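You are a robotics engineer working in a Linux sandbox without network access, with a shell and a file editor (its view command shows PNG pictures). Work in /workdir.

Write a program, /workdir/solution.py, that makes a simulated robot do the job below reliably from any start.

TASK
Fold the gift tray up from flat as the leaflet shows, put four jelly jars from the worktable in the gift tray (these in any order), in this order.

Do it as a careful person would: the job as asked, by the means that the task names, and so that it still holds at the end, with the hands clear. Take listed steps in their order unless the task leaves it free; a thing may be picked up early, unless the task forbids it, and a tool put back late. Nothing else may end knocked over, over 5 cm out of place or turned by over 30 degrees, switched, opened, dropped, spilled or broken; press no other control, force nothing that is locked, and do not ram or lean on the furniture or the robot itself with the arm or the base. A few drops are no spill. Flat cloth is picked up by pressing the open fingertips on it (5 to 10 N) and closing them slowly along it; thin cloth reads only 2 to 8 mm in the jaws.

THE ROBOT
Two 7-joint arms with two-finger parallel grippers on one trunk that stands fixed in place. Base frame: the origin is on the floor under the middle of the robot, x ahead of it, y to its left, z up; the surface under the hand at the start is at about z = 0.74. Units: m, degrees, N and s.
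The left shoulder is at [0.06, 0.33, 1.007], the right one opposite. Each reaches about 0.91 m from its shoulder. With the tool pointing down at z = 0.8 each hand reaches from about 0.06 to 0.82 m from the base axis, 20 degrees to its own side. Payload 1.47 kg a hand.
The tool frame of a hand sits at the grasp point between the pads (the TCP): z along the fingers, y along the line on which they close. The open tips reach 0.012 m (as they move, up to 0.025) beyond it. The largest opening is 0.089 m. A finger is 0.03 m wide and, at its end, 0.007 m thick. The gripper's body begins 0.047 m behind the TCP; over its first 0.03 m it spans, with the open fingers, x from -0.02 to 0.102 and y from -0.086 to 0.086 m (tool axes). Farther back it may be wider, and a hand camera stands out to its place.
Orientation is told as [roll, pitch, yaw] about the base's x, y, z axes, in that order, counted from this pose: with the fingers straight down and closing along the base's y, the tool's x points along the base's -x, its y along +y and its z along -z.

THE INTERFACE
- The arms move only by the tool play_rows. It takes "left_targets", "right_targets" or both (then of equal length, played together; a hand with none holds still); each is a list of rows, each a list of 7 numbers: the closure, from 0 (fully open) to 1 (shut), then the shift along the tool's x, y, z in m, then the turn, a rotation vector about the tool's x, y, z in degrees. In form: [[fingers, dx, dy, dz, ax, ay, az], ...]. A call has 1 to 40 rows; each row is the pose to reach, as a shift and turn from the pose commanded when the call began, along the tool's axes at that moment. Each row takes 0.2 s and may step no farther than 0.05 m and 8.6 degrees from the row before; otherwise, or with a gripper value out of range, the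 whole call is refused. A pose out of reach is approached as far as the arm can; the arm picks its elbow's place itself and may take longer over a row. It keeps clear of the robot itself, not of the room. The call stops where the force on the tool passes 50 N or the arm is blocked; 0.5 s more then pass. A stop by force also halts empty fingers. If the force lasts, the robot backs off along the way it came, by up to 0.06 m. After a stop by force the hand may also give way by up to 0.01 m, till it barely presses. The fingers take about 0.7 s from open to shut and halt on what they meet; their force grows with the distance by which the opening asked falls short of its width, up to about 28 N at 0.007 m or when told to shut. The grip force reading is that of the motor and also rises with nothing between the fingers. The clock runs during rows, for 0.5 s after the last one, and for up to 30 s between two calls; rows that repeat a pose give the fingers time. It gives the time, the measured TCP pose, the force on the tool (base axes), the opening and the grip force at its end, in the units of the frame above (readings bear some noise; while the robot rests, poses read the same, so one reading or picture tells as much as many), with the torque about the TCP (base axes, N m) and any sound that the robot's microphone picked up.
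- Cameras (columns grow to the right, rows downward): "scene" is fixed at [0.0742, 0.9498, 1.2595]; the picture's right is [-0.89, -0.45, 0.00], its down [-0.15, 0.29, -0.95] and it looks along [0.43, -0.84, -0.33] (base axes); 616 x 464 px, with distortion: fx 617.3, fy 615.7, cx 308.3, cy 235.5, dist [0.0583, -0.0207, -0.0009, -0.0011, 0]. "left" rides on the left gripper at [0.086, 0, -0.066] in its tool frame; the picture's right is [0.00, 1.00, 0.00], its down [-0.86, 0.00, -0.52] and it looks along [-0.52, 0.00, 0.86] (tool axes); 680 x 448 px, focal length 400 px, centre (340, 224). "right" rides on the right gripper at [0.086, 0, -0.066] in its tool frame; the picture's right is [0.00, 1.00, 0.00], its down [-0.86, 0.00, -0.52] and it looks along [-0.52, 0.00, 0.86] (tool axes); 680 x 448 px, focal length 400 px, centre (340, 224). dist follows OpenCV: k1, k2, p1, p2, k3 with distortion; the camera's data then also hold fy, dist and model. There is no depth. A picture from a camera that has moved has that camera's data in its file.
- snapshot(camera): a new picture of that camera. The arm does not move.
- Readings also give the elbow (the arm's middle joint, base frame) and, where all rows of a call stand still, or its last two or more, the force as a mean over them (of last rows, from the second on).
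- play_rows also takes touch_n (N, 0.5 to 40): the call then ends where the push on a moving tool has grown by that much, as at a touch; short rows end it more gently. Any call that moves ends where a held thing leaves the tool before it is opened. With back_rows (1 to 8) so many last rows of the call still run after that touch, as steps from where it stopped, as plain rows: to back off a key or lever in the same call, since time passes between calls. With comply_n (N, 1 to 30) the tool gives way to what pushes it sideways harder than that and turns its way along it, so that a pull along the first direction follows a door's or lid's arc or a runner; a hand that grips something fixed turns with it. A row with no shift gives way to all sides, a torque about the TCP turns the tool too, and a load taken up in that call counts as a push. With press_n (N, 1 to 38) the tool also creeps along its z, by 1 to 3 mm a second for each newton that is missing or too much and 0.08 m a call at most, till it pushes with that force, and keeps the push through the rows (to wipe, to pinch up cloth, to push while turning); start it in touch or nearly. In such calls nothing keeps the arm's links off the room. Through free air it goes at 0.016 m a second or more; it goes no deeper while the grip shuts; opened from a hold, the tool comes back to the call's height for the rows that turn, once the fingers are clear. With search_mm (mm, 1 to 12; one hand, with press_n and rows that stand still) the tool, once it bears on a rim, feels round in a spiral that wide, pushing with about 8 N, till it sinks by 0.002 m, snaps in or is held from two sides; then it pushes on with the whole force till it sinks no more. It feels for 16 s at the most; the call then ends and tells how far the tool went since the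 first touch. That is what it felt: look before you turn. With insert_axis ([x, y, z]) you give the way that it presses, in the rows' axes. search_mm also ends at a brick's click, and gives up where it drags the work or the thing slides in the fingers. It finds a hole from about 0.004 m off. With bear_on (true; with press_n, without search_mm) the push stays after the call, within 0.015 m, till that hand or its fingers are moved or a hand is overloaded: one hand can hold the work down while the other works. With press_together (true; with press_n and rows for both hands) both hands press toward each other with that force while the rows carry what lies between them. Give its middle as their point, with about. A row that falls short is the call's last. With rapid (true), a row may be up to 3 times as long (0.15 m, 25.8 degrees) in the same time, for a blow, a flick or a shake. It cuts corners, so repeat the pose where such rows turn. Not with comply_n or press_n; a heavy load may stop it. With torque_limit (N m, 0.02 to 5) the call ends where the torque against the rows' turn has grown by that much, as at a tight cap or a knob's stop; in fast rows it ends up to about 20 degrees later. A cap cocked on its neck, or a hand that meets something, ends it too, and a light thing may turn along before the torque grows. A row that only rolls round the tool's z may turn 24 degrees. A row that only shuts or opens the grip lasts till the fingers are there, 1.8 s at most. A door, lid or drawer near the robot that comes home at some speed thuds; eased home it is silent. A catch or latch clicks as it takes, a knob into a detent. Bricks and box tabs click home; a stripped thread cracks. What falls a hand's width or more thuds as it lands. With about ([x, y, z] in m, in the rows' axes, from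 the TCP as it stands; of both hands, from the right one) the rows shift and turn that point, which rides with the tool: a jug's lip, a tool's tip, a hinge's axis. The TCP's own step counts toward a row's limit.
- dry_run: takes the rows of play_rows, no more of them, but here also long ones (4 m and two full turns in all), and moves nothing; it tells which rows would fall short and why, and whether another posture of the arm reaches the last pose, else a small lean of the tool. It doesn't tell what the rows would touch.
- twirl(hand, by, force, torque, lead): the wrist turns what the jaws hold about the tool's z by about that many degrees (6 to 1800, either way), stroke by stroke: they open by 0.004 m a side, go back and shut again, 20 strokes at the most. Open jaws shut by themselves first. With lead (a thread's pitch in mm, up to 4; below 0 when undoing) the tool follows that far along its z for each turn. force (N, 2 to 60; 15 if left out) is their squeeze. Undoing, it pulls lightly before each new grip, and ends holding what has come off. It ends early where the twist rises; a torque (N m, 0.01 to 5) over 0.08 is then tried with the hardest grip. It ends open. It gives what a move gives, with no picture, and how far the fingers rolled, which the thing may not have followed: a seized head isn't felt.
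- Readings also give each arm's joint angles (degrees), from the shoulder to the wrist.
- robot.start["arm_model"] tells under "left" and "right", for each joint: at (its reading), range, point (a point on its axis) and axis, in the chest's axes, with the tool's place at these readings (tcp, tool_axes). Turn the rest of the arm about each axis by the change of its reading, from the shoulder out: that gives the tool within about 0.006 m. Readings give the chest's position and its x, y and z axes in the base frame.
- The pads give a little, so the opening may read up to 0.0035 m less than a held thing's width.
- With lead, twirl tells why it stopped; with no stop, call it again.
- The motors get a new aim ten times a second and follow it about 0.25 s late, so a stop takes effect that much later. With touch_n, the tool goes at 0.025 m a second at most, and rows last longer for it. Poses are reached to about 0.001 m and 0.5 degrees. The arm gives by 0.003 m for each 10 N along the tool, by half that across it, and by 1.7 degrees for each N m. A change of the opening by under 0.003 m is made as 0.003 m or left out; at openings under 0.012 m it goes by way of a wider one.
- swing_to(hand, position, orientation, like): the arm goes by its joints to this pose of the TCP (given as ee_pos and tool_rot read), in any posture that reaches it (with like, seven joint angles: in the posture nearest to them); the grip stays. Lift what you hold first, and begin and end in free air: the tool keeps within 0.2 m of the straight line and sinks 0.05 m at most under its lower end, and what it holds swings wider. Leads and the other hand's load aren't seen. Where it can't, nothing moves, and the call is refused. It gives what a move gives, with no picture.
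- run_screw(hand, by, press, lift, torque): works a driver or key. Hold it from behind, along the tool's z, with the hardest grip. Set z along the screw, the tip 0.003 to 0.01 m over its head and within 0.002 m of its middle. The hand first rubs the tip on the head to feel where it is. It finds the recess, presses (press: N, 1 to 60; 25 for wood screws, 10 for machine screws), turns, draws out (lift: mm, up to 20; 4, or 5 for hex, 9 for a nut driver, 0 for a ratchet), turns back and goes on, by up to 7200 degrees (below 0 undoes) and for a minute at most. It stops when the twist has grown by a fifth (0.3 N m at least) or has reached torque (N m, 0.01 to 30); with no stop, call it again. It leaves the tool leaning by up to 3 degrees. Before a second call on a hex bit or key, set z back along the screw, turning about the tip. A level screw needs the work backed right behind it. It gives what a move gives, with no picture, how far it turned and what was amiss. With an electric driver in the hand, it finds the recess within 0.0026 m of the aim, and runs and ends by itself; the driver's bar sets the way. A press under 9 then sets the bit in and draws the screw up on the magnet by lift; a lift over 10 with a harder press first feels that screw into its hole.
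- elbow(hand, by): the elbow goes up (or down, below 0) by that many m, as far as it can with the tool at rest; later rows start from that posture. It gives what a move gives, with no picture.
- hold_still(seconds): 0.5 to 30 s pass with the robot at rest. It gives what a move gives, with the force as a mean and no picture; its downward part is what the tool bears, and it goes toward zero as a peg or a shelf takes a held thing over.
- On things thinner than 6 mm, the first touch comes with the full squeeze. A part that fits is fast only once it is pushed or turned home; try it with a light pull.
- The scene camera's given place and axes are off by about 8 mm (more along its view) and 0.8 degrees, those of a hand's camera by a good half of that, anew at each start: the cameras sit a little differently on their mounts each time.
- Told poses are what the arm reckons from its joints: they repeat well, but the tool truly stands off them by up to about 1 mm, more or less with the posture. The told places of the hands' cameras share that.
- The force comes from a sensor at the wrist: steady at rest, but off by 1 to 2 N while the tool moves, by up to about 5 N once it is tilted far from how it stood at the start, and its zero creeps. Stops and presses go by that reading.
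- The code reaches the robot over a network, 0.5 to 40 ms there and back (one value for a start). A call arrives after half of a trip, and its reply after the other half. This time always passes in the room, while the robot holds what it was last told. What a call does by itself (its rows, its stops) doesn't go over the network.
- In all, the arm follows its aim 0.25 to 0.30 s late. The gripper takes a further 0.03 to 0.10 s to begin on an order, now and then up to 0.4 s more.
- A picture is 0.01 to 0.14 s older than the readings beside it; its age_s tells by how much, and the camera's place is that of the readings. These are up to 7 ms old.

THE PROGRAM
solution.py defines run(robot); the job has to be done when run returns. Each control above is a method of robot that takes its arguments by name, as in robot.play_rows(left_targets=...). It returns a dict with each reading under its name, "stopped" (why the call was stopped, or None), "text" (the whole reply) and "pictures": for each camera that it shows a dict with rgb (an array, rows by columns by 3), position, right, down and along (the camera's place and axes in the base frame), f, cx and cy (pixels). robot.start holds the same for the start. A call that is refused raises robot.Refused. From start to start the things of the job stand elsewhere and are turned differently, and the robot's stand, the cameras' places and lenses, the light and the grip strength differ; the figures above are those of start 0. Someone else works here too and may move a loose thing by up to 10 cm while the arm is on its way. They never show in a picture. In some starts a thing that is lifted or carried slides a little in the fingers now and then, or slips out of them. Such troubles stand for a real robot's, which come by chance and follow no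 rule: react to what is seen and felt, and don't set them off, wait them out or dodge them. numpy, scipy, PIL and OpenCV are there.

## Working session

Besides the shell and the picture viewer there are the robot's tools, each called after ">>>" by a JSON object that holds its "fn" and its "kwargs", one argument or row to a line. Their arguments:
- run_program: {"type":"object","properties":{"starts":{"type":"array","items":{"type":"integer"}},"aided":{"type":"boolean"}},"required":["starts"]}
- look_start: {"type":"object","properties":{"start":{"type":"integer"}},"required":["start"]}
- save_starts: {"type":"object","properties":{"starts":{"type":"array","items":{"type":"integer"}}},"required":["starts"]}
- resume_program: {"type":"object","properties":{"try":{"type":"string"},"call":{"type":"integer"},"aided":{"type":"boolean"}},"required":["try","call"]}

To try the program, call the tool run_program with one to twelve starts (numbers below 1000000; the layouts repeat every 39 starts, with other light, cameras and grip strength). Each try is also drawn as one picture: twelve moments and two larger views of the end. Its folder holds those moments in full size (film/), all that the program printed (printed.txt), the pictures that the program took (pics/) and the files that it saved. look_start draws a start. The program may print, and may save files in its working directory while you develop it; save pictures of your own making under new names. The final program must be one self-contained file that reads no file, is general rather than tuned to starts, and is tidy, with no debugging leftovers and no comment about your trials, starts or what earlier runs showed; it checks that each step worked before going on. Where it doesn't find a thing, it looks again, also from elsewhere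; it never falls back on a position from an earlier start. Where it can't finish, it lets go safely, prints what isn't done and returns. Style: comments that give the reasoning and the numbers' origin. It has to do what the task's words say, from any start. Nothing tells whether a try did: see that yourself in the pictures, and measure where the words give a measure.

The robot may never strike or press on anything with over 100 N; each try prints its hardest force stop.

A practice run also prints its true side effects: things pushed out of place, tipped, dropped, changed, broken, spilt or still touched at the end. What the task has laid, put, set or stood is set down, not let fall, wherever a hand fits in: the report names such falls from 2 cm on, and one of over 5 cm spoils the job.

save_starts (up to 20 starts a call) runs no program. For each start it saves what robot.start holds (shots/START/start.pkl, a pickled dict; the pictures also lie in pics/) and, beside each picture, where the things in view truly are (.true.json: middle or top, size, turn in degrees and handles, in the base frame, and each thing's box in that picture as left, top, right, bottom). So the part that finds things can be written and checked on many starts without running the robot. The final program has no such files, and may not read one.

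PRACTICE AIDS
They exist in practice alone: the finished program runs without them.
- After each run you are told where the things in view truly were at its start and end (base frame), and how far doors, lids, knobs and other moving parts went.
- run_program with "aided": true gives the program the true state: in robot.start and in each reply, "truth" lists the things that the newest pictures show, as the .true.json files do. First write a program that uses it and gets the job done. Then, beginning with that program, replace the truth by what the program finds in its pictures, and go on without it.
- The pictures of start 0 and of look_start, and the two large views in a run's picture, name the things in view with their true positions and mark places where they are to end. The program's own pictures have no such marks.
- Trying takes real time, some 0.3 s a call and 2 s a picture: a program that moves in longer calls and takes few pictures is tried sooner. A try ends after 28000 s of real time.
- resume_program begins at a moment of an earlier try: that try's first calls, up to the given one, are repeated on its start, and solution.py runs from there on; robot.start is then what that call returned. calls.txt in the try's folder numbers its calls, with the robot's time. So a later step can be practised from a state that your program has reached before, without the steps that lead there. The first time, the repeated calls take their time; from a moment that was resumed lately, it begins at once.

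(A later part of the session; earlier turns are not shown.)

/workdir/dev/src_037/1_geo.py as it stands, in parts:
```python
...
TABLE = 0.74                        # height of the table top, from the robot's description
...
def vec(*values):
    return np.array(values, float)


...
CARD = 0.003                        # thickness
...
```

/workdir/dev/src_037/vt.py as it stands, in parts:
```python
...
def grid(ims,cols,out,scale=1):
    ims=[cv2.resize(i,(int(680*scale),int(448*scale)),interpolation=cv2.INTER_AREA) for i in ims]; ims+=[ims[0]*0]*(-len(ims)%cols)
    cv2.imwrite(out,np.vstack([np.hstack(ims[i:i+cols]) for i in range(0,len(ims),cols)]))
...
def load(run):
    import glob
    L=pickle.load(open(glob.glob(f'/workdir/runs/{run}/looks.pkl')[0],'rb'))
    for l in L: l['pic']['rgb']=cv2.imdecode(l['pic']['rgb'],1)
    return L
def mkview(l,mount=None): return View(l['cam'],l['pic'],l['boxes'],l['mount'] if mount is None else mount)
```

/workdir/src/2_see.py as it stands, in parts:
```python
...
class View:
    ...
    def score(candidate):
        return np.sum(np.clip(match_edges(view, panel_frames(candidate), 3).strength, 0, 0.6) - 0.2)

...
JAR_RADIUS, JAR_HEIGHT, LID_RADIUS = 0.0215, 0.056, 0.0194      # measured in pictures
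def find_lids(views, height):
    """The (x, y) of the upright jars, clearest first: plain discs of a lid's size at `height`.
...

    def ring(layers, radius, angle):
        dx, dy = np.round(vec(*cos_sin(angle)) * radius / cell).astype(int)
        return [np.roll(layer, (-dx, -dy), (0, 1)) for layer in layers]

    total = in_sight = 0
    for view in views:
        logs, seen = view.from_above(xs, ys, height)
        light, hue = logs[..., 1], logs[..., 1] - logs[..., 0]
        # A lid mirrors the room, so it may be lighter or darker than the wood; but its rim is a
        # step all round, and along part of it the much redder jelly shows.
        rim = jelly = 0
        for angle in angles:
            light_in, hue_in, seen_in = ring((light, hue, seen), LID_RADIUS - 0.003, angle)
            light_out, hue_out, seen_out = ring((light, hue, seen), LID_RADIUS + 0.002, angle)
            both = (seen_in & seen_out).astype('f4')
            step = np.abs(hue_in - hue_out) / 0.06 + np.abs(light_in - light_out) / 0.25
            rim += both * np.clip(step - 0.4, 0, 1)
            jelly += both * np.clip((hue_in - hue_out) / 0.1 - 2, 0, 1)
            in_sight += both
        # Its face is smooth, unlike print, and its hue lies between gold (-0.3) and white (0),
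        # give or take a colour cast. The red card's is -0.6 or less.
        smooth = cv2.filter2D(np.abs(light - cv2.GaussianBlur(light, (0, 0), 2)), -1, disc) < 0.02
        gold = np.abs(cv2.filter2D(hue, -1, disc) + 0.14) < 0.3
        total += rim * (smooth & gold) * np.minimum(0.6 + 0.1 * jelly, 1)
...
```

```bash
cd /workdir && cat src/4_job.py
```

```text
# -------------------------------------------------------------------------- the job

# While it is folded, the tray's middle lies this far behind the table's edge: its weight
# is still on the table, and the ends' strips overhang by a finger's width.
SETBACK = 0.031
WORK_Y = 0.01           # between the shoulders, so that both hands reach both ends
FIRM_HOLD = 33          # keeps the tray in place under the 20 N that a long wall takes
LIGHT_HOLD = 18         # ears and ends take under 10 N, and this leaves room under the stop at 50 N
KEPT = 0.6              # a crease keeps about this share of a bend that is held for 20 s

GRIP_HEIGHT = 0.046     # of the TCP over a jar's foot: the fingers' links stay over the other lids
CARRY = 0.078           # how far a jar is lifted: 2 cm over the walls and the other lids
JAR_OPENING = 0.056     # 6 mm of room on each side of a jar
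# The jars' places leave room for a finger on both sides. They lie a little toward the back
# and are filled from the back, as the hand leans in over the front wall.
SPOTS = [vec(x, y) for x in (0.032, -0.019) for y in (0.043, -0.043)]


class Job:
    """The steps of the job, with what has been seen so far."""

    def __init__(self, robot):
        self.robot, self.arms, self.tray = robot, Arms(robot), Tray()
        self.mounts = {camera: np.zeros(6) for camera in ('scene', *SIDE)}
        self.calibrated = set()                 # the hands whose cameras' mounts are known well
        self.facing = dict.fromkeys(SIDE, 0)    # each hand's yaw: 0, or half a turn to its side
        self.edge = None                        # the table's front edge: x at y = 0, and its turn
        self.holder = None                      # the hand that presses the base down
        self.seen_by = None                     # the hand that last measured the tray
        self.placed = []                        # the jars in the tray, in its frame

    # ---- looking

    def view(self, camera):
        picture = self.arms.call('snapshot', camera=camera)['pictures'][camera]
        return View(camera, picture, self.arms.boxes(), self.mounts[camera])

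    def search(self):
        """Finds the tray roughly, with all three cameras."""
        self.tray.state = search_tray([self.view(camera) for camera in self.mounts], self.tray.state)

    def view_from(self, hand, yaw, height, along=0.0):
        """A picture from `height` over the tray, with the tray clear of the fingers' images."""
        axes = upright(yaw)
        # The camera stands 86 mm out along the tool's x, and its picture begins right under it.
        pose = self.tray.tip(vec(0, along, height) + (0.2 * height - 0.02) * axes[:, 0], axes, OPEN)
        # An upright hand doesn't reach much beyond x = 0.6, and the other hand waits on its side.
        pose.place[0] = min(pose.place[0], 0.6)
        pose.place[1] = SIDE[hand] * max(SIDE[hand] * pose.place[1], -0.07)
        self.arms.rise(hand, 0.08)
        self.arms.travel(hand, pose)
        return self.view(hand)

    def look(self, hand, *scans):
        """Measures the tray. `scans` give the angles to try for hinges that have just moved."""
        along = 0.11 * SIDE[hand] if self.holder else 0.0
        for height in (0.19, 0.25, 0.21, 0.3):
            view = self.view_from(hand, self.facing[hand], height, along)
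            state, mounts = self.tray.state, {}
            if hand not in self.calibrated:     # one picture gives at least the camera's height and tilt
                mounts[hand] = self.mounts[hand]
                state = fit_edges([view], state, POSE_SPREAD, mounts, reaches=(20, 12, 6))
            state = measure_tray(view, state, scans)
            share, count = agreement(view, state, 3)
            if share > 0.6 and count > 80:
                self.tray.state, self.seen_by = state, hand
                self.mounts.update(mounts)
                return
            if not self.holder:     # then it may have been moved
                self.search()
        raise Unfinished('the tray is not to be made out')

    def calibrate(self, hand):
        """Finds how a hand's camera truly sits, from views of the blank from three sides."""
        for _ in range(3):
            # Turning the hand shows the camera's shift and tilt, moving it along shows its twist.
            views = [self.view_from(hand, SIDE[hand] * yaw, height, SIDE[hand] * along)
                     for yaw, height, along in ((180, 0.24, -0.07), (90, 0.22, 0.03), (0, 0.24, -0.07),
                                                (0, 0.16, 0.14), (90, 0.18, 0.14), (180, 0.16, 0.14))]
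            mounts = {hand: np.zeros(6)}
            state = fit_edges(views, self.tray.state, POSE_SPREAD, mounts, reaches=(20, 12, 6, 3, 3))
            # The views agree to about 1 mm, the arm's own error, unless the blank was moved between them.
            if all(agreement(view, state, 4)[0] > 0.7 for view in views):
                self.mounts[hand], self.tray.state = mounts[hand], state
                self.calibrated.add(hand)
                return
            self.look(hand)
        raise Unfinished(f'the pictures of the {hand} camera do not agree')

    def measure_edge(self, views):
        for view in views:
            view.set_mount(self.mounts[view.camera])
        self.edge = find_table_edge(views) or self.edge

    def behind_edge(self, point):
        """How far a point of the room lies behind the table's front edge."""
        return about(EZ, self.edge[1])[:, 0] @ (point - self.edge[0] * EX)

    # ---- bringing the tray and the hands into place

    def park(self, hand, yaw=None):
        """Takes a hand out to its side, and turns it there to yaw 0 or 180 if asked."""
        self.arms.rise(hand, 0.09)
        # Near the table's edge nothing stands in the camera's way; 0.36 until the edge is known.
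        place = vec(self.edge[0] + 0.04 if self.edge else 0.36, WORK_Y + 0.3 * SIDE[hand], TABLE + 0.25)
        # Straight back first, since a slanting way would brush what stands beside the jars.
        way = [Pose(vec(place[0], self.arms.aim[hand].place[1], place[2]), upright(self.facing[hand])), Pose(place)]
        if yaw is not None and yaw * SIDE[hand] != self.facing[hand]:
            # The wrist has room to turn only to the hand's own side.
            self.facing[hand] = yaw * SIDE[hand]
            way += [Pose(axes=upright(90 * SIDE[hand])), Pose(axes=upright(self.facing[hand]))]
        self.arms.travel(hand, *way)
        self.arms.straighten(hand)

    def land(self, hand, x, y, opening):
        """Brings the fingertips to just over the card. False if it has moved or something is in the way."""
        axes = upright(self.facing[hand])
        self.arms.travel(hand, self.tray.tip(vec(x, y, 0.075), axes, opening))
        # From this close, 20 pixels are 8 mm.
        if (agreement(self.view(hand), self.tray.state, 20)[0] > 0.5
                and self.arms.move(hand, self.tray.tip(vec(x, y, CARD + 0.002), axes, opening), touch_n=8)):
            return True
        self.arms.rise(hand, 0.09)
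        return False

    def drag(self, hand, setback):
        """Presses the open fingertips on the base, where they grip better than the table does, and draws it."""
        tray, (x0, turn) = self.tray, self.edge
        if not self.land(hand, 0.015, 0, OPEN):
            return
        self.arms.move(hand, *STILL, press_n=8)
        # First toward the edge, away from the jars and leaflets, and only then along it.
        track = [(tray.state['x'], tray.state['y'])]
        track += [(x0 + setback - y * np.tan(np.radians(turn)), y) for y in (tray.state['y'], WORK_Y)]
        # The fingertips are too close together to turn a tray that stands, but one that slides
        # follows them by a degree in 10 mm. So it is slid to and fro for as long as that takes.
        start = tray.state['turn']
        while (lengths := np.linalg.norm(np.diff(track, axis=0), axis=1)).sum() < 0.01 * abs(turn - start):
            track += [(track[2][0], WORK_Y + np.clip(0.005 * abs(turn - start), 0.015, 0.05)), track[2]]
        way, height = [], self.arms.aim[hand].place[2]
        for (x, y), share in zip(track[1:], np.cumsum(lengths) / lengths.sum()):
            # It takes up only 55 to 100 % of the hand's turn, so the hand turns half as far again.
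            tray.state.update(x=x, y=y, turn=start + 1.5 * (turn - start) * share)
            way.append(tray.tip(vec(0.015, 0, 0), upright(self.facing[hand]), OPEN))
            way[-1].place[2] = height
        tray.state['turn'] = start + 0.85 * (turn - start)
        self.arms.move(hand, *way, step=0.006, turn=2, press_n=8)
        self.arms.ease_off(hand)

    def slide(self, hand, setback, slack):
        """Brings the tray square to the table's edge, with its middle `setback` behind it.

        The tray lags a little behind the fingers, so this may take a few rounds.
        """
        for _ in range(8):
            self.look(hand)
            state = self.tray.state
            askew = END_EDGE * np.radians(abs(state['turn'] - self.edge[1]))
            if max(abs(self.behind_edge(self.tray.origin) - setback), askew, abs(state['y'] - WORK_Y) / 4) < slack:
                return
            if SIDE[hand] * state['y'] > -0.05:
                self.drag(hand, setback)
            else:
                self.park(hand)
                self.drag(OTHER[hand], setback)
                self.park(OTHER[hand])
        raise Unfinished('the tray does not slide into place')

    def hold(self, hand, x, y, opening, force):
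        """Presses the card down with one hand, which stays there. False if it couldn't land."""
        if not self.land(hand, x, y, opening):
            return False
        self.holder = hand
        self.arms.move(hand, *STILL, press_n=3)
        self.arms.move(hand, *STILL, press_n=force, bear_on=True)
        # The bent arm pushes sideways too; going along with that, at 2.5 N a mm, frees the grip on the table.
        give = self.arms.force(hand) * (1, 1, 0) / 2500
        self.arms.move(hand, shifted(self.arms.aim[hand], give), *STILL, press_n=force, bear_on=True)
        return True

    def let_go(self):
        if self.holder:
            hand, self.holder = self.holder, None
            self.arms.ease_off(hand)
            self.arms.rise(hand, 0.09)

    def at_edge(self, sy=0):
        """Whether the tray lies safely at the table's edge, with the strip of end `sy` well over it."""
        corner = self.tray.to_room(vec(-END_HALF_WIDTH, sy * END_EDGE, 0))
        return (0.018 < self.behind_edge(self.tray.origin) < 0.048 and abs(self.tray.state['y'] - WORK_Y) < 0.04
                and abs(self.tray.state['turn'] - self.edge[1]) < 6 and (not sy or self.behind_edge(corner) < -0.02))

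    def secure(self, worker, yaw, force, overhang=0, spot=0.003, opening=0.0):
        """Has the other hand hold the tray down at the table's edge, and the worker look at it.

        The holder presses with `force` at X = `spot`, on its own half of the tray.
        `overhang` names an end whose strip has to be over the edge.
        """
        holder = OTHER[worker]
        spot = vec(spot, 0.062 * SIDE[holder], 0)
        if self.holder != holder or self.arms.force(holder)[2] < force / 2:     # a force stop ends the press
            self.let_go()
        if self.holder is None or self.facing[worker] != yaw * SIDE[worker]:
            self.park(worker, yaw)
        for _ in range(4):
            if self.holder is None:
                if self.facing[holder] == 0:
                    self.park(holder, 180)
                self.slide(holder, SETBACK, 0.005)
                if not self.hold(holder, *spot[:2], opening, force):
                    continue
            if self.seen_by != worker:
                self.look(worker)
            astray = self.tray.from_room(self.arms.pose(holder)[0]) - spot
            if self.at_edge(overhang) and np.hypot(*astray[:2]) < 0.015:
                return
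            self.let_go()
            self.park(worker)
        raise Unfinished('the tray does not stay in place')

    def approach(self, hand, pose, beside):
        """Comes down from over the walls at `beside` (tray axes) from the pose, and moves in."""
        beside = shifted(pose, self.tray.axes @ beside)
        self.arms.travel(hand, shifted(beside, 0.08 * EZ))
        return self.arms.move(hand, beside, touch_n=10) and self.arms.move(hand, pose)

    # ---- folding

    def prepare(self):
        """Finds the blank, draws it toward the table's edge and calibrates both hand cameras."""
        self.search()
        for hand in SIDE:
            self.park(hand, 180)
        hand = 'left' if self.tray.state['y'] > -0.03 else 'right'
        views = []
        for height in (0.24, 0.3, 0.36):
            if self.edge is None:
                views.append(self.view_from(hand, self.facing[hand], height))
                self.measure_edge(views)
        if self.edge is None:
            raise Unfinished("the table's edge is not to be seen")
        self.slide(hand, SETBACK + 0.02, 0.015)
        for hand in (hand, OTHER[hand]):
            self.calibrate(hand)
            self.park(hand)
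        # The blank now hides the edge in the middle, but the waiting hands see it on both sides.
        self.measure_edge(views + [self.view(hand) for hand in SIDE])

    def crease_back_wall(self):
        """Starts the back wall's crease, as no finger gets under that wall on the table.

        The left hand pins the wall and the right lifts the rest of the blank by its front edge.
        """
        wall = 'wall', BACK
        for lift in (62, 72, 80):
            self.secure('right', 180, 25, spot=0.092, opening=OPEN)

            def path(angle):
                return self.tray.under_flap(vec(WALL_HINGE, -0.085, 0), -EX, WALL_HINGE + WALL_EDGE,
                                            angle, 35 - 0.3 * angle, upright(180))

            if self.approach('right', path(-3), -0.015 * EX):
                self.arms.move('right', *sweep(path, -3, lift, 4), step=0.02)
                self.arms.wait(10)
                self.arms.move('right', *sweep(path, lift, 25, 4), step=0.02)
                self.arms.travel('right', shifted(path(25), -0.02 * EX), shifted(path(25), vec(-0.03, 0, 0.04)))
            self.let_go()
            self.park('right')
            self.tray.state[wall] = 0.4 * lift
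            self.look('left', {wall: range(0, 60, 2)})
            if self.tray.state[wall] > 20:      # its edge is then 18 mm up: room for a fingertip
                return
        raise Unfinished('the back wall takes no crease')

    def fold_wall(self, sx):
        """Bends a long wall over the base with the right hand, till it stays upright."""
        wall, tray, arms = ('wall', sx), self.tray, self.arms
        yaw = 180 if sx == FRONT else 0         # keeps the camera on the inner side, off the table
        hinge = vec(sx * WALL_HINGE, -0.06, 0)

        def path(angle):
            lean = max(0, 40 - 0.4 * angle) if sx == FRONT else 0
            return tray.under_flap(hinge, sx * EX, WALL_EDGE - WALL_HINGE, angle, lean, upright(yaw))

        def felt():
            """The wall's angle, from where the finger's corner is: the arm gives under the load."""
            place, axes = arms.pose('right')
            corner = place + axes @ vec(-HALF_FINGER * np.sign(upright(yaw)[0, 0] * sx), 0, tip_length(0))
            out, _, up = (tray.from_room(corner) - hinge - CARD / 2 * EZ) * (sx, 1, 1)
            return np.degrees(np.arctan2(up, out) + np.arcsin(CARD / 2 / np.hypot(up, out)))

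        # From above, a low wall can look just like a steep one, so each sweep begins as low as it
        # can: under the overhanging front wall, or with the fingertip just clear of the table.
        start, bend = -10 if sx == FRONT else 18, 91 / KEPT
        # The first bend is the stiffest and shifts the tray, so it is measured again before the rest.
        for fresh in [True] + 5 * [False]:
            self.secure('right', yaw, FIRM_HOLD)
            asked = 135
            if self.approach('right', path(start), sx * 0.015 * EX):
                arms.move('right', *sweep(path, start, asked))
                if not fresh:
                    # From about 138 degrees the ears drag on the end panels; 35 N is well under a force stop.
                    while bend - felt() > 0.7 and asked < 185 and np.linalg.norm(arms.force('right')) < 35:
                        asked += min(10, 1.3 * (bend - felt()))
                        arms.move('right', path(asked))
                    arms.wait(25)
                arms.move('right', *sweep(path, asked, 50 if fresh else 75))
                tray.state[wall] = 60 if fresh else 95
            self.look('right', {wall: range(start, 130, 2)}, {('ear', sx, -1): range(-70, 10, 3)})
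            tray.state['ear', sx, 1] = tray.state['ear', sx, -1]    # out of sight, but bent alike
            # Folding the ears takes about 4 degrees off again, and the ends need 84.
            if tray.state[wall] > 88.5:
                return
            if not fresh:
                bend = min(168, bend + (91 - tray.state[wall]) / KEPT)
        raise Unfinished('a long wall does not stay up')

    def fold_ear(self, hand, sx):
        """Turns an ear in, far past square, till it stays across the tray's end."""
        ear, sy = ('ear', sx, SIDE[hand]), SIDE[hand]

        def path(angle):
            return self.tray.behind_ear(sx, sy, angle)

        bend = 90 / KEPT
        for _ in range(4):
            self.secure(hand, 0, LIGHT_HOLD)
            start = self.tray.state[ear] - 15
            if self.approach(hand, path(start), np.zeros(3)):
                self.arms.move(hand, *sweep(path, start, bend, 8))
                self.arms.wait(20)
                self.arms.move(hand, *sweep(path, bend, 75, 8))
                self.tray.state[ear] = KEPT * bend
            self.look(hand, {('wall', sx): range(70, 110, 2)}, {ear: range(-70, 130, 3)})
            if self.tray.state[ear] > 80:       # the outer wall pushes it the rest of the way
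                return
            bend = min(168, bend + 10)
        raise Unfinished('an ear does not stay in')

    def raise_end(self, hand):
        """Stands an end's outer wall up and bends its top inward, so that both stay half folded."""
        sy, tray, arms = SIDE[hand], self.tray, self.arms
        # The pad's middle passes 23 mm in front of the table's edge: 8 mm of room beside it.
        x_start = -self.behind_edge(tray.to_room(vec(0, sy * END_EDGE, 0))) - HALF_FINGER - 0.008

        def path(angle):
            return tray.under_end(sy, x_start, angle)

        if self.approach(hand, path(-3), sy * 0.015 * EY):
            arms.move(hand, *sweep(path, -3, 92, 4), *sweep(path, 92, 180, 4))
            arms.wait(15)
            arms.move(hand, *sweep(path, 180, 92), shifted(path(92), tray.axes @ vec(0, sy * 0.05, 0.02)))
            tray.state.update({('outer', sy): KEPT * 88, ('top', sy): KEPT * 80, ('inner', sy): 2})
        arms.rise(hand, 0.13)

    def roll_end(self, hand):
        """Rolls a half-folded end over the ears and pinches it shut between the jaws."""
        sy, tray, arms = SIDE[hand], self.tray, self.arms
        # The jaws come in from outside round the slanting strip, and the inner pad bears down on it ...
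        arms.travel(hand, tray.pad(INNER, sy, 0, 0.165, 0.13, 45, 0.055), tray.pad(INNER, sy, 0, 0.165, 0.088, 45, 0.055))
        way = [tray.pad(INNER, sy, 0, out, z, 45, 0.055)
               for out, z in ((0.125, 0.088), (0.1, 0.089), (0.086, 0.084), (0.075, 0.074))]
        arms.move(hand, *way, step=0.008, turn=4)
        # ... then the outer pad keeps the outer wall upright while the hand stands up, sinks and shuts.
        # The tabs scrape over the base; low down, the jaws have the leverage for that.
        for out, z, lean, opening in ((0.114, 0.036, 34, 0.051), (0.114, 0.036, 22, 0.047),
                                      (0.114, 0.036, 10, 0.043), (0.114, 0.034, 0, 0.04),
                                      (0.113, 0.024, 0, 0.036), (0.112, 0.012, 0, 0.032),
                                      (0.111, 0.008, 0, 0.022), (0.1105, 0.008, 0, 0.015),
                                      (0.11, 0.008, 0, 0.009)):
            if not arms.move(hand, tray.pad(OUTER, sy, 0, out, z, lean, opening), step=0.008, turn=4):
                break
        else:
            arms.move(hand, Pose(opening=0.0), *STILL * 4)
        pinched = abs(arms.opening(hand) - 3 * CARD) < 0.003    # outer wall, ear and inner wall
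        arms.move(hand, Pose(opening=arms.opening(hand) + 0.018), Pose())
        arms.rise(hand, 0.1)
        return pinched

    def press_tabs(self, hand):
        """Presses on a rolled end's top, over the inner wall, which sends its tabs into the slots."""
        sy, arms = SIDE[hand], self.arms
        arms.travel(hand, self.tray.tip(vec(0, sy * 0.101, 0.085), upright(0)))
        arms.move(hand, self.tray.tip(vec(0, sy * 0.101, 0.061), upright(0)), touch_n=8)
        for force in (15, 24):      # more than that slides off the narrow top
            arms.move(hand, *STILL, *STILL, press_n=force)
        arms.ease_off(hand)

    def fold_end(self, hand):
        """Closes one end of the tray, going on each time from the state that it is seen in."""
        sy = SIDE[hand]
        outer, top, inner = ((name, sy) for name in END_PANELS)
        closed = {hinge: FOLDED[hinge] for hinge in (outer, top, inner)}
        clicks, presses = self.arms.clicks, 0
        for _ in range(8):
            flat, pinched = self.tray.state[outer] < 25, False
            self.secure(hand, 0, LIGHT_HOLD, overhang=sy if flat else 0)
            if flat:
                self.raise_end(hand)
            else:
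                pinched = self.roll_end(hand)
                self.tray.state.update(closed)
            if pinched:
                self.press_tabs(hand)
                presses += 1
            self.look(hand, {outer: range(0, 96, 3)}, {top: range(0, 91, 15), inner: range(-15, 110, 3)})
            # Unlocked, it springs back to about 55. Each tab clicks; if that wasn't heard, it is done over.
            if pinched and self.tray.state[outer] > 80 and (self.arms.clicks >= clicks + 2 or presses > 2):
                self.tray.state.update(closed)
                return
        raise Unfinished(f'the {hand} end does not close')

    def fold_walls(self):
        self.crease_back_wall()
        for sx in (FRONT, BACK):
            self.fold_wall(sx)

    def fold_ears(self):
        for hand in ('right', 'left'):
            for sx in (BACK, FRONT):
                self.fold_ear(hand, sx)

    def fold_ends(self):
        for hand in ('left', 'right'):
            self.fold_end(hand)

    def slide_back(self):
        """Slides the tray back, till all of it stands 4 cm from the table's edge."""
        self.let_go()
        for hand in SIDE:
            self.park(hand, 180)
        self.slide('left', WALL_HINGE + 0.04, 0.012)
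```

```bash
cd /workdir && cat src/dbg.py; cat dev/c3.py; cat src/vt.py
```

```text
# ======================= development overlay (never in the final file) =======================
import pickle, time, traceback
np.set_printoptions(precision=4, suppress=True, linewidth=200)
LOG=[]
def _log(*a): LOG.append(' '.join(map(str,a)))
TRUTH={}; THINGS=[]; LOOKS=[]; STAGE=['']; NCALL=[0]; RAW=[]
def _truth_state():
    if 'gift tray' not in TRUTH: return None
    g=TRUTH['gift tray']; st=dict(x=g['centre'][0],y=g['centre'][1],turn=(g['yaw']+180)%180-90)
    for n,t in TRUTH.items():
        if 'now' in t and n.startswith('gift tray'): st[t['key']]=t['now']
    return st
class Spy:
    def __init__(s,r): s.r=r; s.start=r.start; s.Refused=r.Refused; s.note(r.start); s.t=0
    def note(s,rep):
        t=rep.get('truth'); s.t=rep.get('t',getattr(s,'t',0))
        if t:
            t=t['things'] if isinstance(t,dict) else t; THINGS[:]=t
            for x in sorted(t,key=lambda x:x['name']!='gift tray'):
                if 'now' in x and x['name'].startswith('gift tray') and 'gift tray' in TRUTH:
                    g=TRUTH['gift tray']; w=x['name'].split()[2:]; c=about(EZ,-((g['yaw']+180)%180-90))@(vec(*x['pivot'])-vec(*g['centre'])); sx,sy=int(np.sign(c[0])),int(np.sign(c[1]))
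                    x['key']=TRUTH[x['name']]['key'] if x['name'] in TRUTH else ('ear',sx,sy) if w[-1]=='ear' else ('top',sy) if w[-1]=='top' else (w[1],sy) if len(w)==3 else ('wall',sx)
                TRUTH[x['name']]=x
    def __getattr__(s,n):
        def f(**k):
            rep=getattr(s.r,n)(**k); NCALL[0]+=1; s.note(rep)
            odd=[key for key in rep if key.startswith(('left hand','right hand'))]
            h=k.get('hand') or ('left' if 'left_targets' in k else 'right')
            if n!='snapshot': RAW.append((NCALL[0],STAGE[0],n,h,{a:b for a,b in k.items() if 'targets' not in a},{a:b for a,b in rep.items() if a not in('pictures','truth')}))
            if odd or rep.get('stopped') and not ('touch_n' in k and STAGE[0]=='lower'): _log('  !',NCALL[0],STAGE[0],h[0],odd and odd[0][:90],(rep.get('stopped') or '')[8:70],rep.get(h+'_ft_force'))
            if rep.get('heard'): _log('  heard',NCALL[0],rep['heard'])
            return rep
        return f
def _short(k): return k[0][0]+''.join('-+'[v>0] for v in k[1:])
def _tell(job):
    st=job.tray.state; tr=_truth_state() or {}
    e='(%+.0f %+.0f %+.1f)'%tuple((st[k]-tr[k])*m for k,m in (('x',1000),('y',1000),('turn',1))) if tr else ''
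    sb=job.behind_edge(job.tray.origin)*1000 if job.edge else 0
    return 'sb%.0f y%.0f t%.1f%s '%(sb,st['y']*1000,st['turn'],e)+' '.join('%s%.0f'%(_short(k),st[k])+('/%.0f'%tr[k] if k in tr and abs(tr[k]-st[k])>2 else '') for k in HINGES if abs(st[k])>1.5 or abs(tr.get(k,0))>2)
_agree=agreement; AG=[None]
def agreement(*a): AG[0]=_agree(*a); return AG[0]
def _wrap(name,loud):
    old=getattr(Job,name)
    def new(self,*a,**k):
        before=STAGE[0]
        if loud: STAGE[0]=name
        n0=NCALL[0]
        try: r=old(self,*a,**k)
        finally: STAGE[0]=before
        if name=='look': _log('   . %d %s %.2f/%d'%(NCALL[0],a[0][0],*AG[0]),_tell(self))
        elif name=='measure_edge': _log('edge',np.round(self.edge,4) if self.edge else None)
        elif name=='calibrate': _log('cal',a[0],np.round(self.mounts[a[0]]*1000,1),_tell(self))
        elif name=='land': _log('   . land %d %.2f/%d'%(NCALL[0],*AG[0]),r)
        elif name=='survey': _log(name,n0,np.round(np.array(r),3).tolist())
        elif name=='count_jars': _log(name,n0,np.round(np.array(self.placed),3).tolist())
        elif name=='spot_tray': _log('   . spot %d %.2f/%d'%(NCALL[0],*AG[0]),_tell(self)[:32])
        elif loud>1: _log('%s%s %d-%d t=%.0f ->%s'%(name,[x for x in a if isinstance(x,(str,int))],n0,NCALL[0],self.robot.t,r),_tell(self) if loud>2 else 'o%.4f'%self.arms.opening(a[0]))
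        return r
    setattr(Job,name,new)
for _n,_l in dict(look=0,measure_edge=0,calibrate=1,slide=1,secure=1,approach=1,land=1,park=1,prepare=3,crease_back_wall=3,fold_wall=3,fold_ear=3,raise_end=2,roll_end=2,press_tabs=2,fold_end=3,survey=1,count_jars=1,spot_tray=0,pick=2,set_in=2,lower=1).items(): _wrap(_n,_l)
_view=Job.view
def _v(self,camera):
    pic=self.arms.call('snapshot',camera=camera)['pictures'][camera]
    LOOKS.append(dict(call=NCALL[0],tag=STAGE[0],cam=camera,pic={**pic,'rgb':cv2.imencode('.png',pic['rgb'])[1]},truth=_truth_state(),things=list(THINGS),boxes=self.arms.boxes(),mount=self.mounts[camera].copy(),state=dict(self.tray.state),edge=self.edge,
        job=dict(facing=dict(self.facing),holder=self.holder,mounts=dict(self.mounts),aim={h:tuple(p) for h,p in self.arms.aim.items()})))
    return View(camera,pic,self.arms.boxes(),self.mounts[camera])
Job.view=_v
_run=run
def _save(): open('log.txt','w').write('\n'.join(LOG)+'\n'); pickle.dump(LOOKS,open('looks.pkl','wb')); pickle.dump(RAW,open('raw.pkl','wb'))
def run(robot):
    try: _run(Spy(robot))
    except Exception: traceback.print_exc(file=__import__('sys').stdout)
    finally:
        _save(); print('END',NCALL[0],'calls; odd:',[l[4:22] for l in LOG if l.startswith('  !')][:8])
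exec(open('src/vt.py').read())
src=open('src/2_see.py').read(); src=src[src.index('def find_lids'):].replace('> 0.6:','> 0.35:').replace('lids.append(vec(xs @ weight.sum(1), ys @ weight.sum(0)) / weight.sum())','lids.append((vec(xs @ weight.sum(1), ys @ weight.sum(0)) / weight.sum(),score[i,j]))'); exec(src)
import glob,sys
from multiprocessing import Pool
cv2.setNumThreads(1)
def one(a):
    d,pert=a; rng=np.random.default_rng(abs(hash(d))%1000); L=load(d[5:]); out=d[5:]
    gain=np.exp(rng.normal(0,.05,3)+rng.normal(0,.12)) if pert else np.ones(3); bl=rng.uniform(.3,1.)
    def mk(l):
        im=l['pic']['rgb']*gain
        if pert: im=cv2.GaussianBlur(im,(0,0),bl)+rng.normal(0,2,im.shape)
        l['pic']['rgb']=np.clip(im,0,255).astype('u1'); return mkview(l)
    for tag in ('survey','pick','count_jars'):
        S=[l for l in L if l['tag']==tag and l['cam']!='scene']; lo=9; hi=0; err=0
        for g in ([S[:3]] if tag=='survey' else [[l] for l in (S[:4] if tag=='pick' else S[-2:])]):
            if not g: continue
            J=np.array([t['centre'] for l in g for t in l['things'] if t['name']=='jelly jar']).reshape(-1,3); J=J[(J[:,2]>.7695)==(tag=='count_jars')]
            if not len(J): continue
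            F=find_lids([mk(l) for l in g],TABLE+JAR_HEIGHT+CARD*(tag=='count_jars'))
            if tag=='pick':
                c=g[0]['pic']['position']; J=J[[np.linalg.norm(J[:,:2]-c[:2],axis=1).argmin()]]
            for j in J:
                m=[(s,np.linalg.norm(p-j[:2])) for p,s in F if np.linalg.norm(p-j[:2])<.012] or [(0,0)]; lo=min(lo,m[0][0]); err=max(err,m[0][1])
            T=g[0]['truth']
            hi=max([hi]+[s for p,s in F if np.linalg.norm(J[:,:2]-p,axis=1).min()>.012 and tag!='pick' and (tag=='survey' or abs(p[0]-T['x'])<.066 and abs(p[1]-T['y'])<.108)])
        out+=' | %s %.2f f%.2f e%.1f'%(tag[:2],lo,hi,err*1e3)
    return out+' g%s'%np.round(gain,2)
D=[d for d in sorted(glob.glob('runs/037*'))]
with Pool(2) as p: print('\n'.join(p.map(one,[(d,int(sys.argv[1])) for d in D])))
import pickle,json,time
exec(open('/workdir/src/1_geo.py').read()+open('/workdir/src/2_see.py').read())
np.set_printoptions(precision=4,suppress=True,linewidth=200)
def from_rpy(r): return Rotation.from_euler('xyz',r,degrees=True).as_matrix()@upright(0)
def boxes(last): return [b for h in SIDE for b in hand_boxes(np.array(last[h+'_ee_pos']),from_rpy(last[h+'_tool_rot']),last[h+'_opening'])]
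def truth_state(tr):
    g=tr['gift tray']; st=dict({k:0.0 for k in HINGES},x=g['centre'][0],y=g['centre'][1],turn=(g['yaw']+180)%180-90)
    for n,t in tr.items():
        if 'now' not in t: continue
        w=n.split()[2:]; c=about(EZ,-st['turn'])@(vec(*t['pivot'])-vec(st['x'],st['y'],0)); sx,sy=int(np.sign(c[0])),int(np.sign(c[1]))
        st[('ear',sx,sy) if w[-1]=='ear' else ('top',sy) if w[-1]=='top' else (w[1],sy) if len(w)==3 else ('wall',sx)]=t['now']
    return st
def draw(view,rgb,st):
    im=rgb[...,::-1].copy(); F=panel_frames(st); m=match_edges(view,F,2); uv=view.project(edge_samples(F)[0][m.index])[0]
    for s,p in zip(m.strength,uv): cv2.circle(im,tuple(np.round(p*8).astype(int)),8,(0,255,0) if s>CLEAR_STEP else (255,100,0),-1,cv2.LINE_AA,3)
    return im
def grid(ims,cols,out,scale=1):
    ims=[cv2.resize(i,(int(680*scale),int(448*scale)),interpolation=cv2.INTER_AREA) for i in ims]; ims+=[ims[0]*0]*(-len(ims)%cols)
    cv2.imwrite(out,np.vstack([np.hstack(ims[i:i+cols]) for i in range(0,len(ims),cols)]))
def things(s,c):
    t=json.load(open(f'/workdir/shots/{s}/pics/000_{c}.true.json')); return t['things'] if isinstance(t,dict) else t
def load(run):
    import glob
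    L=pickle.load(open(glob.glob(f'/workdir/runs/{run}/looks.pkl')[0],'rb'))
    for l in L: l['pic']['rgb']=cv2.imdecode(l['pic']['rgb'],1)
    return L
def mkview(l,mount=None): return View(l['cam'],l['pic'],l['boxes'],l['mount'] if mount is None else mount)
```

```bash
cd /workdir && time python3 dev/c3.py 0; time python3 dev/c3.py 1
```

```text
037_start1 | su 0.87 f0.46 e1.9 | pi 0.95 f0.00 e0.8 | co 1.00 f0.00 e1.6 g[1. 1. 1.]
037_start17 | su 0.80 f0.43 e2.5 | pi 0.90 f0.00 e2.0 | co 1.00 f0.00 e1.6 g[1. 1. 1.]
037_start19 | su 0.88 f0.46 e1.9 | pi 1.00 f0.00 e0.9 | co 1.00 f0.00 e1.1 g[1. 1. 1.]
037_start2 | su 0.80 f0.43 e1.8 | pi 1.00 f0.00 e1.4 | co 1.00 f0.00 e1.7 g[1. 1. 1.]
037_start26 | su 0.75 f0.43 e3.1 | pi 1.00 f0.00 e1.6 | co 1.00 f0.00 e2.3 g[1. 1. 1.]
037_start31 | su 0.90 f0.41 e2.5 | pi 0.79 f0.00 e1.7 | co 1.00 f0.00 e2.0 g[1. 1. 1.]
037_start33 | su 0.81 f0.38 e3.2 | pi 0.91 f0.00 e1.6 | co 1.00 f0.00 e1.5 g[1. 1. 1.]
037_start36 | su 0.92 f0.39 e1.7 | pi 1.00 f0.00 e0.6 | co 1.00 f0.00 e2.2 g[1. 1. 1.]
037_start4 | su 0.76 f0.43 e2.5 | pi 0.68 f0.00 e1.9 | co 1.00 f0.00 e1.1 g[1. 1. 1.]
037_start5 | su 0.78 f0.49 e5.0 | pi 1.00 f0.00 e2.1 | co 1.00 f0.00 e2.4 g[1. 1. 1.]
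037_start6 | su 0.87 f0.46 e2.0 | pi 1.00 f0.00 e0.6 | co 1.00 f0.00 e0.7 g[1. 1. 1.]
037_start9 | su 0.91 f0.41 e2.8 | pi 1.00 f0.00 e1.3 | co 1.00 f0.00 e2.2 g[1. 1. 1.]
037_start1 | su 0.86 f0.49 e1.9 | pi 0.82 f0.00 e0.8 | co 1.00 f0.00 e1.6 g[1.04 1.04 1.02]
037_start17 | su 0.79 f0.44 e2.6 | pi 0.97 f0.00 e1.7 | co 1.00 f0.00 e1.6 g[1.07 1.04 1.02]
037_start19 | su 0.88 f0.45 e1.9 | pi 0.95 f0.00 e1.3 | co 1.00 f0.00 e1.1 g[0.96 1.05 1.01]
037_start2 | su 0.79 f0.45 e1.8 | pi 1.00 f0.00 e1.3 | co 1.00 f0.00 e1.6 g[0.85 0.95 0.9 ]
037_start26 | su 0.75 f0.45 e3.2 | pi 1.00 f0.00 e1.5 | co 1.00 f0.00 e2.3 g[0.98 0.97 0.94]
037_start31 | su 0.89 f0.42 e2.5 | pi 0.81 f0.00 e1.7 | co 1.00 f0.00 e2.1 g[0.84 0.92 0.9 ]
037_start33 | su 0.80 f0.40 e3.2 | pi 0.95 f0.00 e1.6 | co 1.00 f0.00 e1.6 g[1.09 1.08 1.13]
037_start36 | su 0.92 f0.47 e1.8 | pi 1.00 f0.00 e0.6 | co 1.00 f0.00 e2.2 g[1.14 1.07 1.09]
037_start4 | su 0.75 f0.43 e2.7 | pi 0.68 f0.00 e1.9 | co 1.00 f0.00 e1.1 g[0.97 0.98 0.95]
037_start5 | su 0.78 f0.44 e5.0 | pi 1.00 f0.00 e2.1 | co 1.00 f0.00 e2.4 g[0.86 0.73 0.77]
037_start6 | su 0.84 f0.46 e2.1 | pi 1.00 f0.00 e0.6 | co 1.00 f0.00 e0.7 g[0.98 0.98 0.95]
037_start9 | su 0.91 f0.49 e2.9 | pi 1.00 f0.00 e1.2 | co 1.00 f0.00 e2.2 g[1.05 0.99 1.13]
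real	0m36.230s
user	1m4.441s
sys	0m4.978s

real	0m38.835s
user	1m7.047s
sys	0m4.073s
```

```bash
cd /workdir && cat > dev/c4.py <<'EOF'
exec(open('src/vt.py').read())
ims=[]
for run in ('037_start4','037_start31'):
    L=load(run)
    S=[l for l in L if l['tag']=='pick' and l['cam']!='scene'][:3]
    for l in S:
        ims.append(l['pic']['rgb'][...,::-1].copy())
grid(ims,3,'dev/o.png',0.75)
EOF
python3 dev/c4.py
```

```text
(no output)
```

View /workdir/dev/o.png

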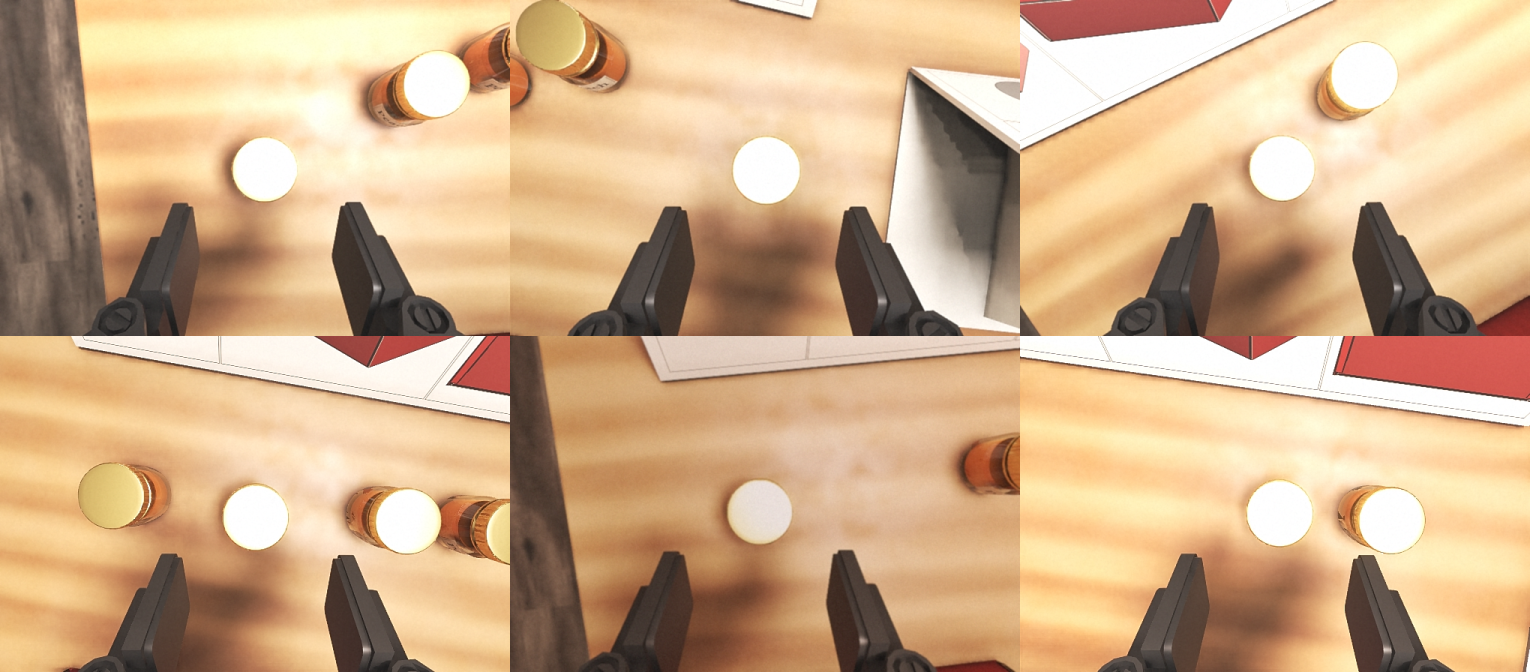

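```bash
cd /workdir && cat > dev/c5.py <<'EOF'
exec(open('src/vt.py').read())
import glob,sys
src=open(sys.argv[2] if len(sys.argv)>2 else 'src/2_see.py').read(); src=src[src.index('def find_lids'):]
import re
src=re.sub(r'while score.max\(\) > \w+\.?\w*:','while score.max() > 0.3:',src).replace('lids.append(vec(xs @ weight.sum(1), ys @ weight.sum(0)) / weight.sum())','lids.append((vec(xs @ weight.sum(1), ys @ weight.sum(0)) / weight.sum(),score[i,j]))'); exec(src)
from multiprocessing import Pool
cv2.setNumThreads(1)
def one(a):
    d,gain=a; L=load(d[5:]); out=d[5:].ljust(12)
    def mk(l):
        l['pic']['rgb']=np.clip(l['pic']['rgb']*gain,0,255).astype('u1'); return mkview(l)
    for tag in ('survey','pick','count_jars'):
        S=[l for l in L if l['tag']==tag and l['cam']!='scene']; lo=9; hi=0; err=0
        for g in ([S[:3]] if tag=='survey' else [[l] for l in (S[:4] if tag=='pick' else S[-2:])]):
            if not g: continue
            J=np.array([t['centre'] for l in g for t in l['things'] if t['name']=='jelly jar']).reshape(-1,3); J=J[(J[:,2]>.7695)==(tag=='count_jars')]
            if not len(J): continue
            F=find_lids([mk(l) for l in g],TABLE+JAR_HEIGHT+CARD*(tag=='count_jars'))
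            if tag=='pick':
                c=g[0]['pic']['position']; J=J[[np.linalg.norm(J[:,:2]-c[:2],axis=1).argmin()]]
            for j in J:
                m=[(s,np.linalg.norm(p-j[:2])) for p,s in F if np.linalg.norm(p-j[:2])<.012] or [(0,0)]; lo=min(lo,m[0][0]); err=max(err,m[0][1])
            T=g[0]['truth']
            hi=max([hi]+[s for p,s in F if np.linalg.norm(J[:,:2]-p,axis=1).min()>.012 and tag!='pick' and (tag=='survey' or abs(p[0]-T['x'])<.066 and abs(p[1]-T['y'])<.108)])
        out+=' | %s %.2f f%.2f e%.1f'%(tag[:2],lo,hi,err*1e3)
    return out
D=[d for d in sorted(glob.glob('runs/037*'))]
with Pool(2) as p: print('\n'.join(p.map(one,[(d,float(sys.argv[1])) for d in D])))
EOF
python3 - <<'EOF'
s=open('/workdir/src/2_see.py').read()
s=s.replace("""        light, hue = logs[..., 1], logs[..., 1] - logs[..., 0]
""","""        light, hue, blue = logs[..., 1], logs[..., 1] - logs[..., 0], logs[..., 2]
""").replace("""            light_in, hue_in, seen_in = ring((light, hue, seen), LID_RADIUS - 0.003, angle)
            light_out, hue_out, seen_out = ring((light, hue, seen), LID_RADIUS + 0.002, angle)
""","""            light_in, hue_in, blue_in, seen_in = ring((light, hue, blue, seen), LID_RADIUS - 0.003, angle)
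            light_out, hue_out, blue_out, seen_out = ring((light, hue, blue, seen), LID_RADIUS + 0.002, angle)
""").replace("np.abs(light_in - light_out) / 0.25","np.maximum(np.abs(light_in - light_out), np.abs(blue_in - blue_out)) / 0.25")
open('/workdir/dev/see_b.py','w').write(s)
EOF
echo old 1.25; python3 dev/c5.py 1.25; echo new 1.25; python3 dev/c5.py 1.25 dev/see_b.py; echo new 1; python3 dev/c5.py 1 dev/see_b.py
```

```text
old 1.25
037_start1   | su 0.54 f0.34 e2.3 | pi 0.63 f0.00 e2.1 | co 0.99 f0.35 e2.1
037_start17  | su 0.82 f0.50 e3.1 | pi 0.47 f0.00 e2.4 | co 1.00 f0.00 e1.7
037_start19  | su 0.86 f0.52 e1.9 | pi 0.78 f0.00 e1.4 | co 1.00 f0.00 e1.3
037_start2   | su 0.75 f0.51 e1.9 | pi 0.87 f0.00 e1.5 | co 1.00 f0.00 e1.6
037_start26  | su 0.78 f0.47 e3.3 | pi 0.52 f0.00 e1.7 | co 1.00 f0.00 e2.1
037_start31  | su 0.90 f0.55 e2.0 | pi 0.00 f0.00 e3.2 | co 0.99 f0.00 e2.0
037_start33  | su 0.80 f0.39 e3.3 | pi 0.84 f0.00 e1.7 | co 1.00 f0.00 e1.9
037_start36  | su 0.85 f0.53 e1.7 | pi 0.83 f0.00 e1.4 | co 1.00 f0.00 e1.6
037_start4   | su 0.49 f0.49 e3.6 | pi 0.32 f0.00 e2.6 | co 0.98 f0.37 e1.4
037_start5   | su 0.77 f0.54 e5.3 | pi 0.88 f0.00 e2.1 | co 1.00 f0.00 e2.4
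037_start6   | su 0.86 f0.48 e2.2 | pi 1.00 f0.00 e0.7 | co 1.00 f0.00 e0.7
037_start9   | su 0.73 f0.53 e2.9 | pi 0.77 f0.00 e1.0 | co 1.00 f0.00 e1.7
new 1.25
037_start1   | su 0.71 f0.37 e2.2 | pi 0.75 f0.00 e1.5 | co 1.00 f0.36 e2.3
037_start17  | su 0.92 f0.51 e2.5 | pi 0.62 f0.00 e2.3 | co 1.00 f0.00 e1.6
037_start19  | su 0.88 f0.53 e1.9 | pi 0.91 f0.00 e1.3 | co 1.00 f0.00 e1.5
037_start2   | su 0.81 f0.54 e2.1 | pi 0.97 f0.00 e1.4 | co 1.00 f0.00 e1.8
037_start26  | su 0.87 f0.47 e3.3 | pi 0.72 f0.00 e1.6 | co 1.00 f0.00 e2.2
037_start31  | su 0.96 f0.59 e2.0 | pi 0.43 f0.00 e3.2 | co 1.00 f0.00 e2.0
037_start33  | su 0.96 f0.42 e3.2 | pi 0.85 f0.00 e1.8 | co 1.00 f0.00 e2.0
037_start36  | su 0.90 f0.55 e1.8 | pi 0.90 f0.00 e0.8 | co 1.00 f0.00 e1.8
037_start4   | su 0.55 f0.49 e3.4 | pi 0.55 f0.00 e2.6 | co 0.98 f0.37 e1.3
037_start5   | su 0.78 f0.55 e5.1 | pi 0.98 f0.00 e2.2 | co 1.00 f0.00 e2.3
037_start6   | su 0.89 f0.48 e2.2 | pi 1.00 f0.00 e0.7 | co 1.00 f0.00 e0.7
037_start9   | su 0.87 f0.55 e2.9 | pi 0.90 f0.00 e1.0 | co 1.00 f0.00 e1.8
new 1
037_start1   | su 0.93 f0.48 e1.8 | pi 1.00 f0.00 e1.0 | co 1.00 f0.00 e1.7
037_start17  | su 0.94 f0.43 e2.5 | pi 0.90 f0.00 e2.0 | co 1.00 f0.00 e1.6
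037_start19  | su 0.90 f0.47 e2.0 | pi 1.00 f0.00 e0.8 | co 1.00 f0.00 e1.3
037_start2   | su 0.96 f0.43 e1.5 | pi 1.00 f0.00 e1.4 | co 1.00 f0.00 e1.8
037_start26  | su 0.84 f0.44 e3.2 | pi 1.00 f0.00 e1.6 | co 1.00 f0.00 e2.5
037_start31  | su 0.97 f0.41 e2.2 | pi 0.79 f0.00 e1.7 | co 1.00 f0.00 e2.2
037_start33  | su 0.96 f0.38 e3.2 | pi 0.91 f0.00 e1.6 | co 1.00 f0.00 e1.8
037_start36  | su 0.95 f0.40 e1.7 | pi 1.00 f0.00 e0.6 | co 1.00 f0.00 e2.4
037_start4   | su 0.77 f0.44 e2.4 | pi 0.68 f0.00 e1.9 | co 1.00 f0.00 e1.2
037_start5   | su 0.79 f0.49 e5.1 | pi 1.00 f0.00 e2.1 | co 1.00 f0.00 e2.5
037_start6   | su 0.90 f0.47 e1.9 | pi 1.00 f0.00 e0.6 | co 1.00 f0.00 e0.7
037_start9   | su 0.97 f0.45 e2.8 | pi 1.00 f0.00 e1.3 | co 1.00 f0.00 e2.4
```

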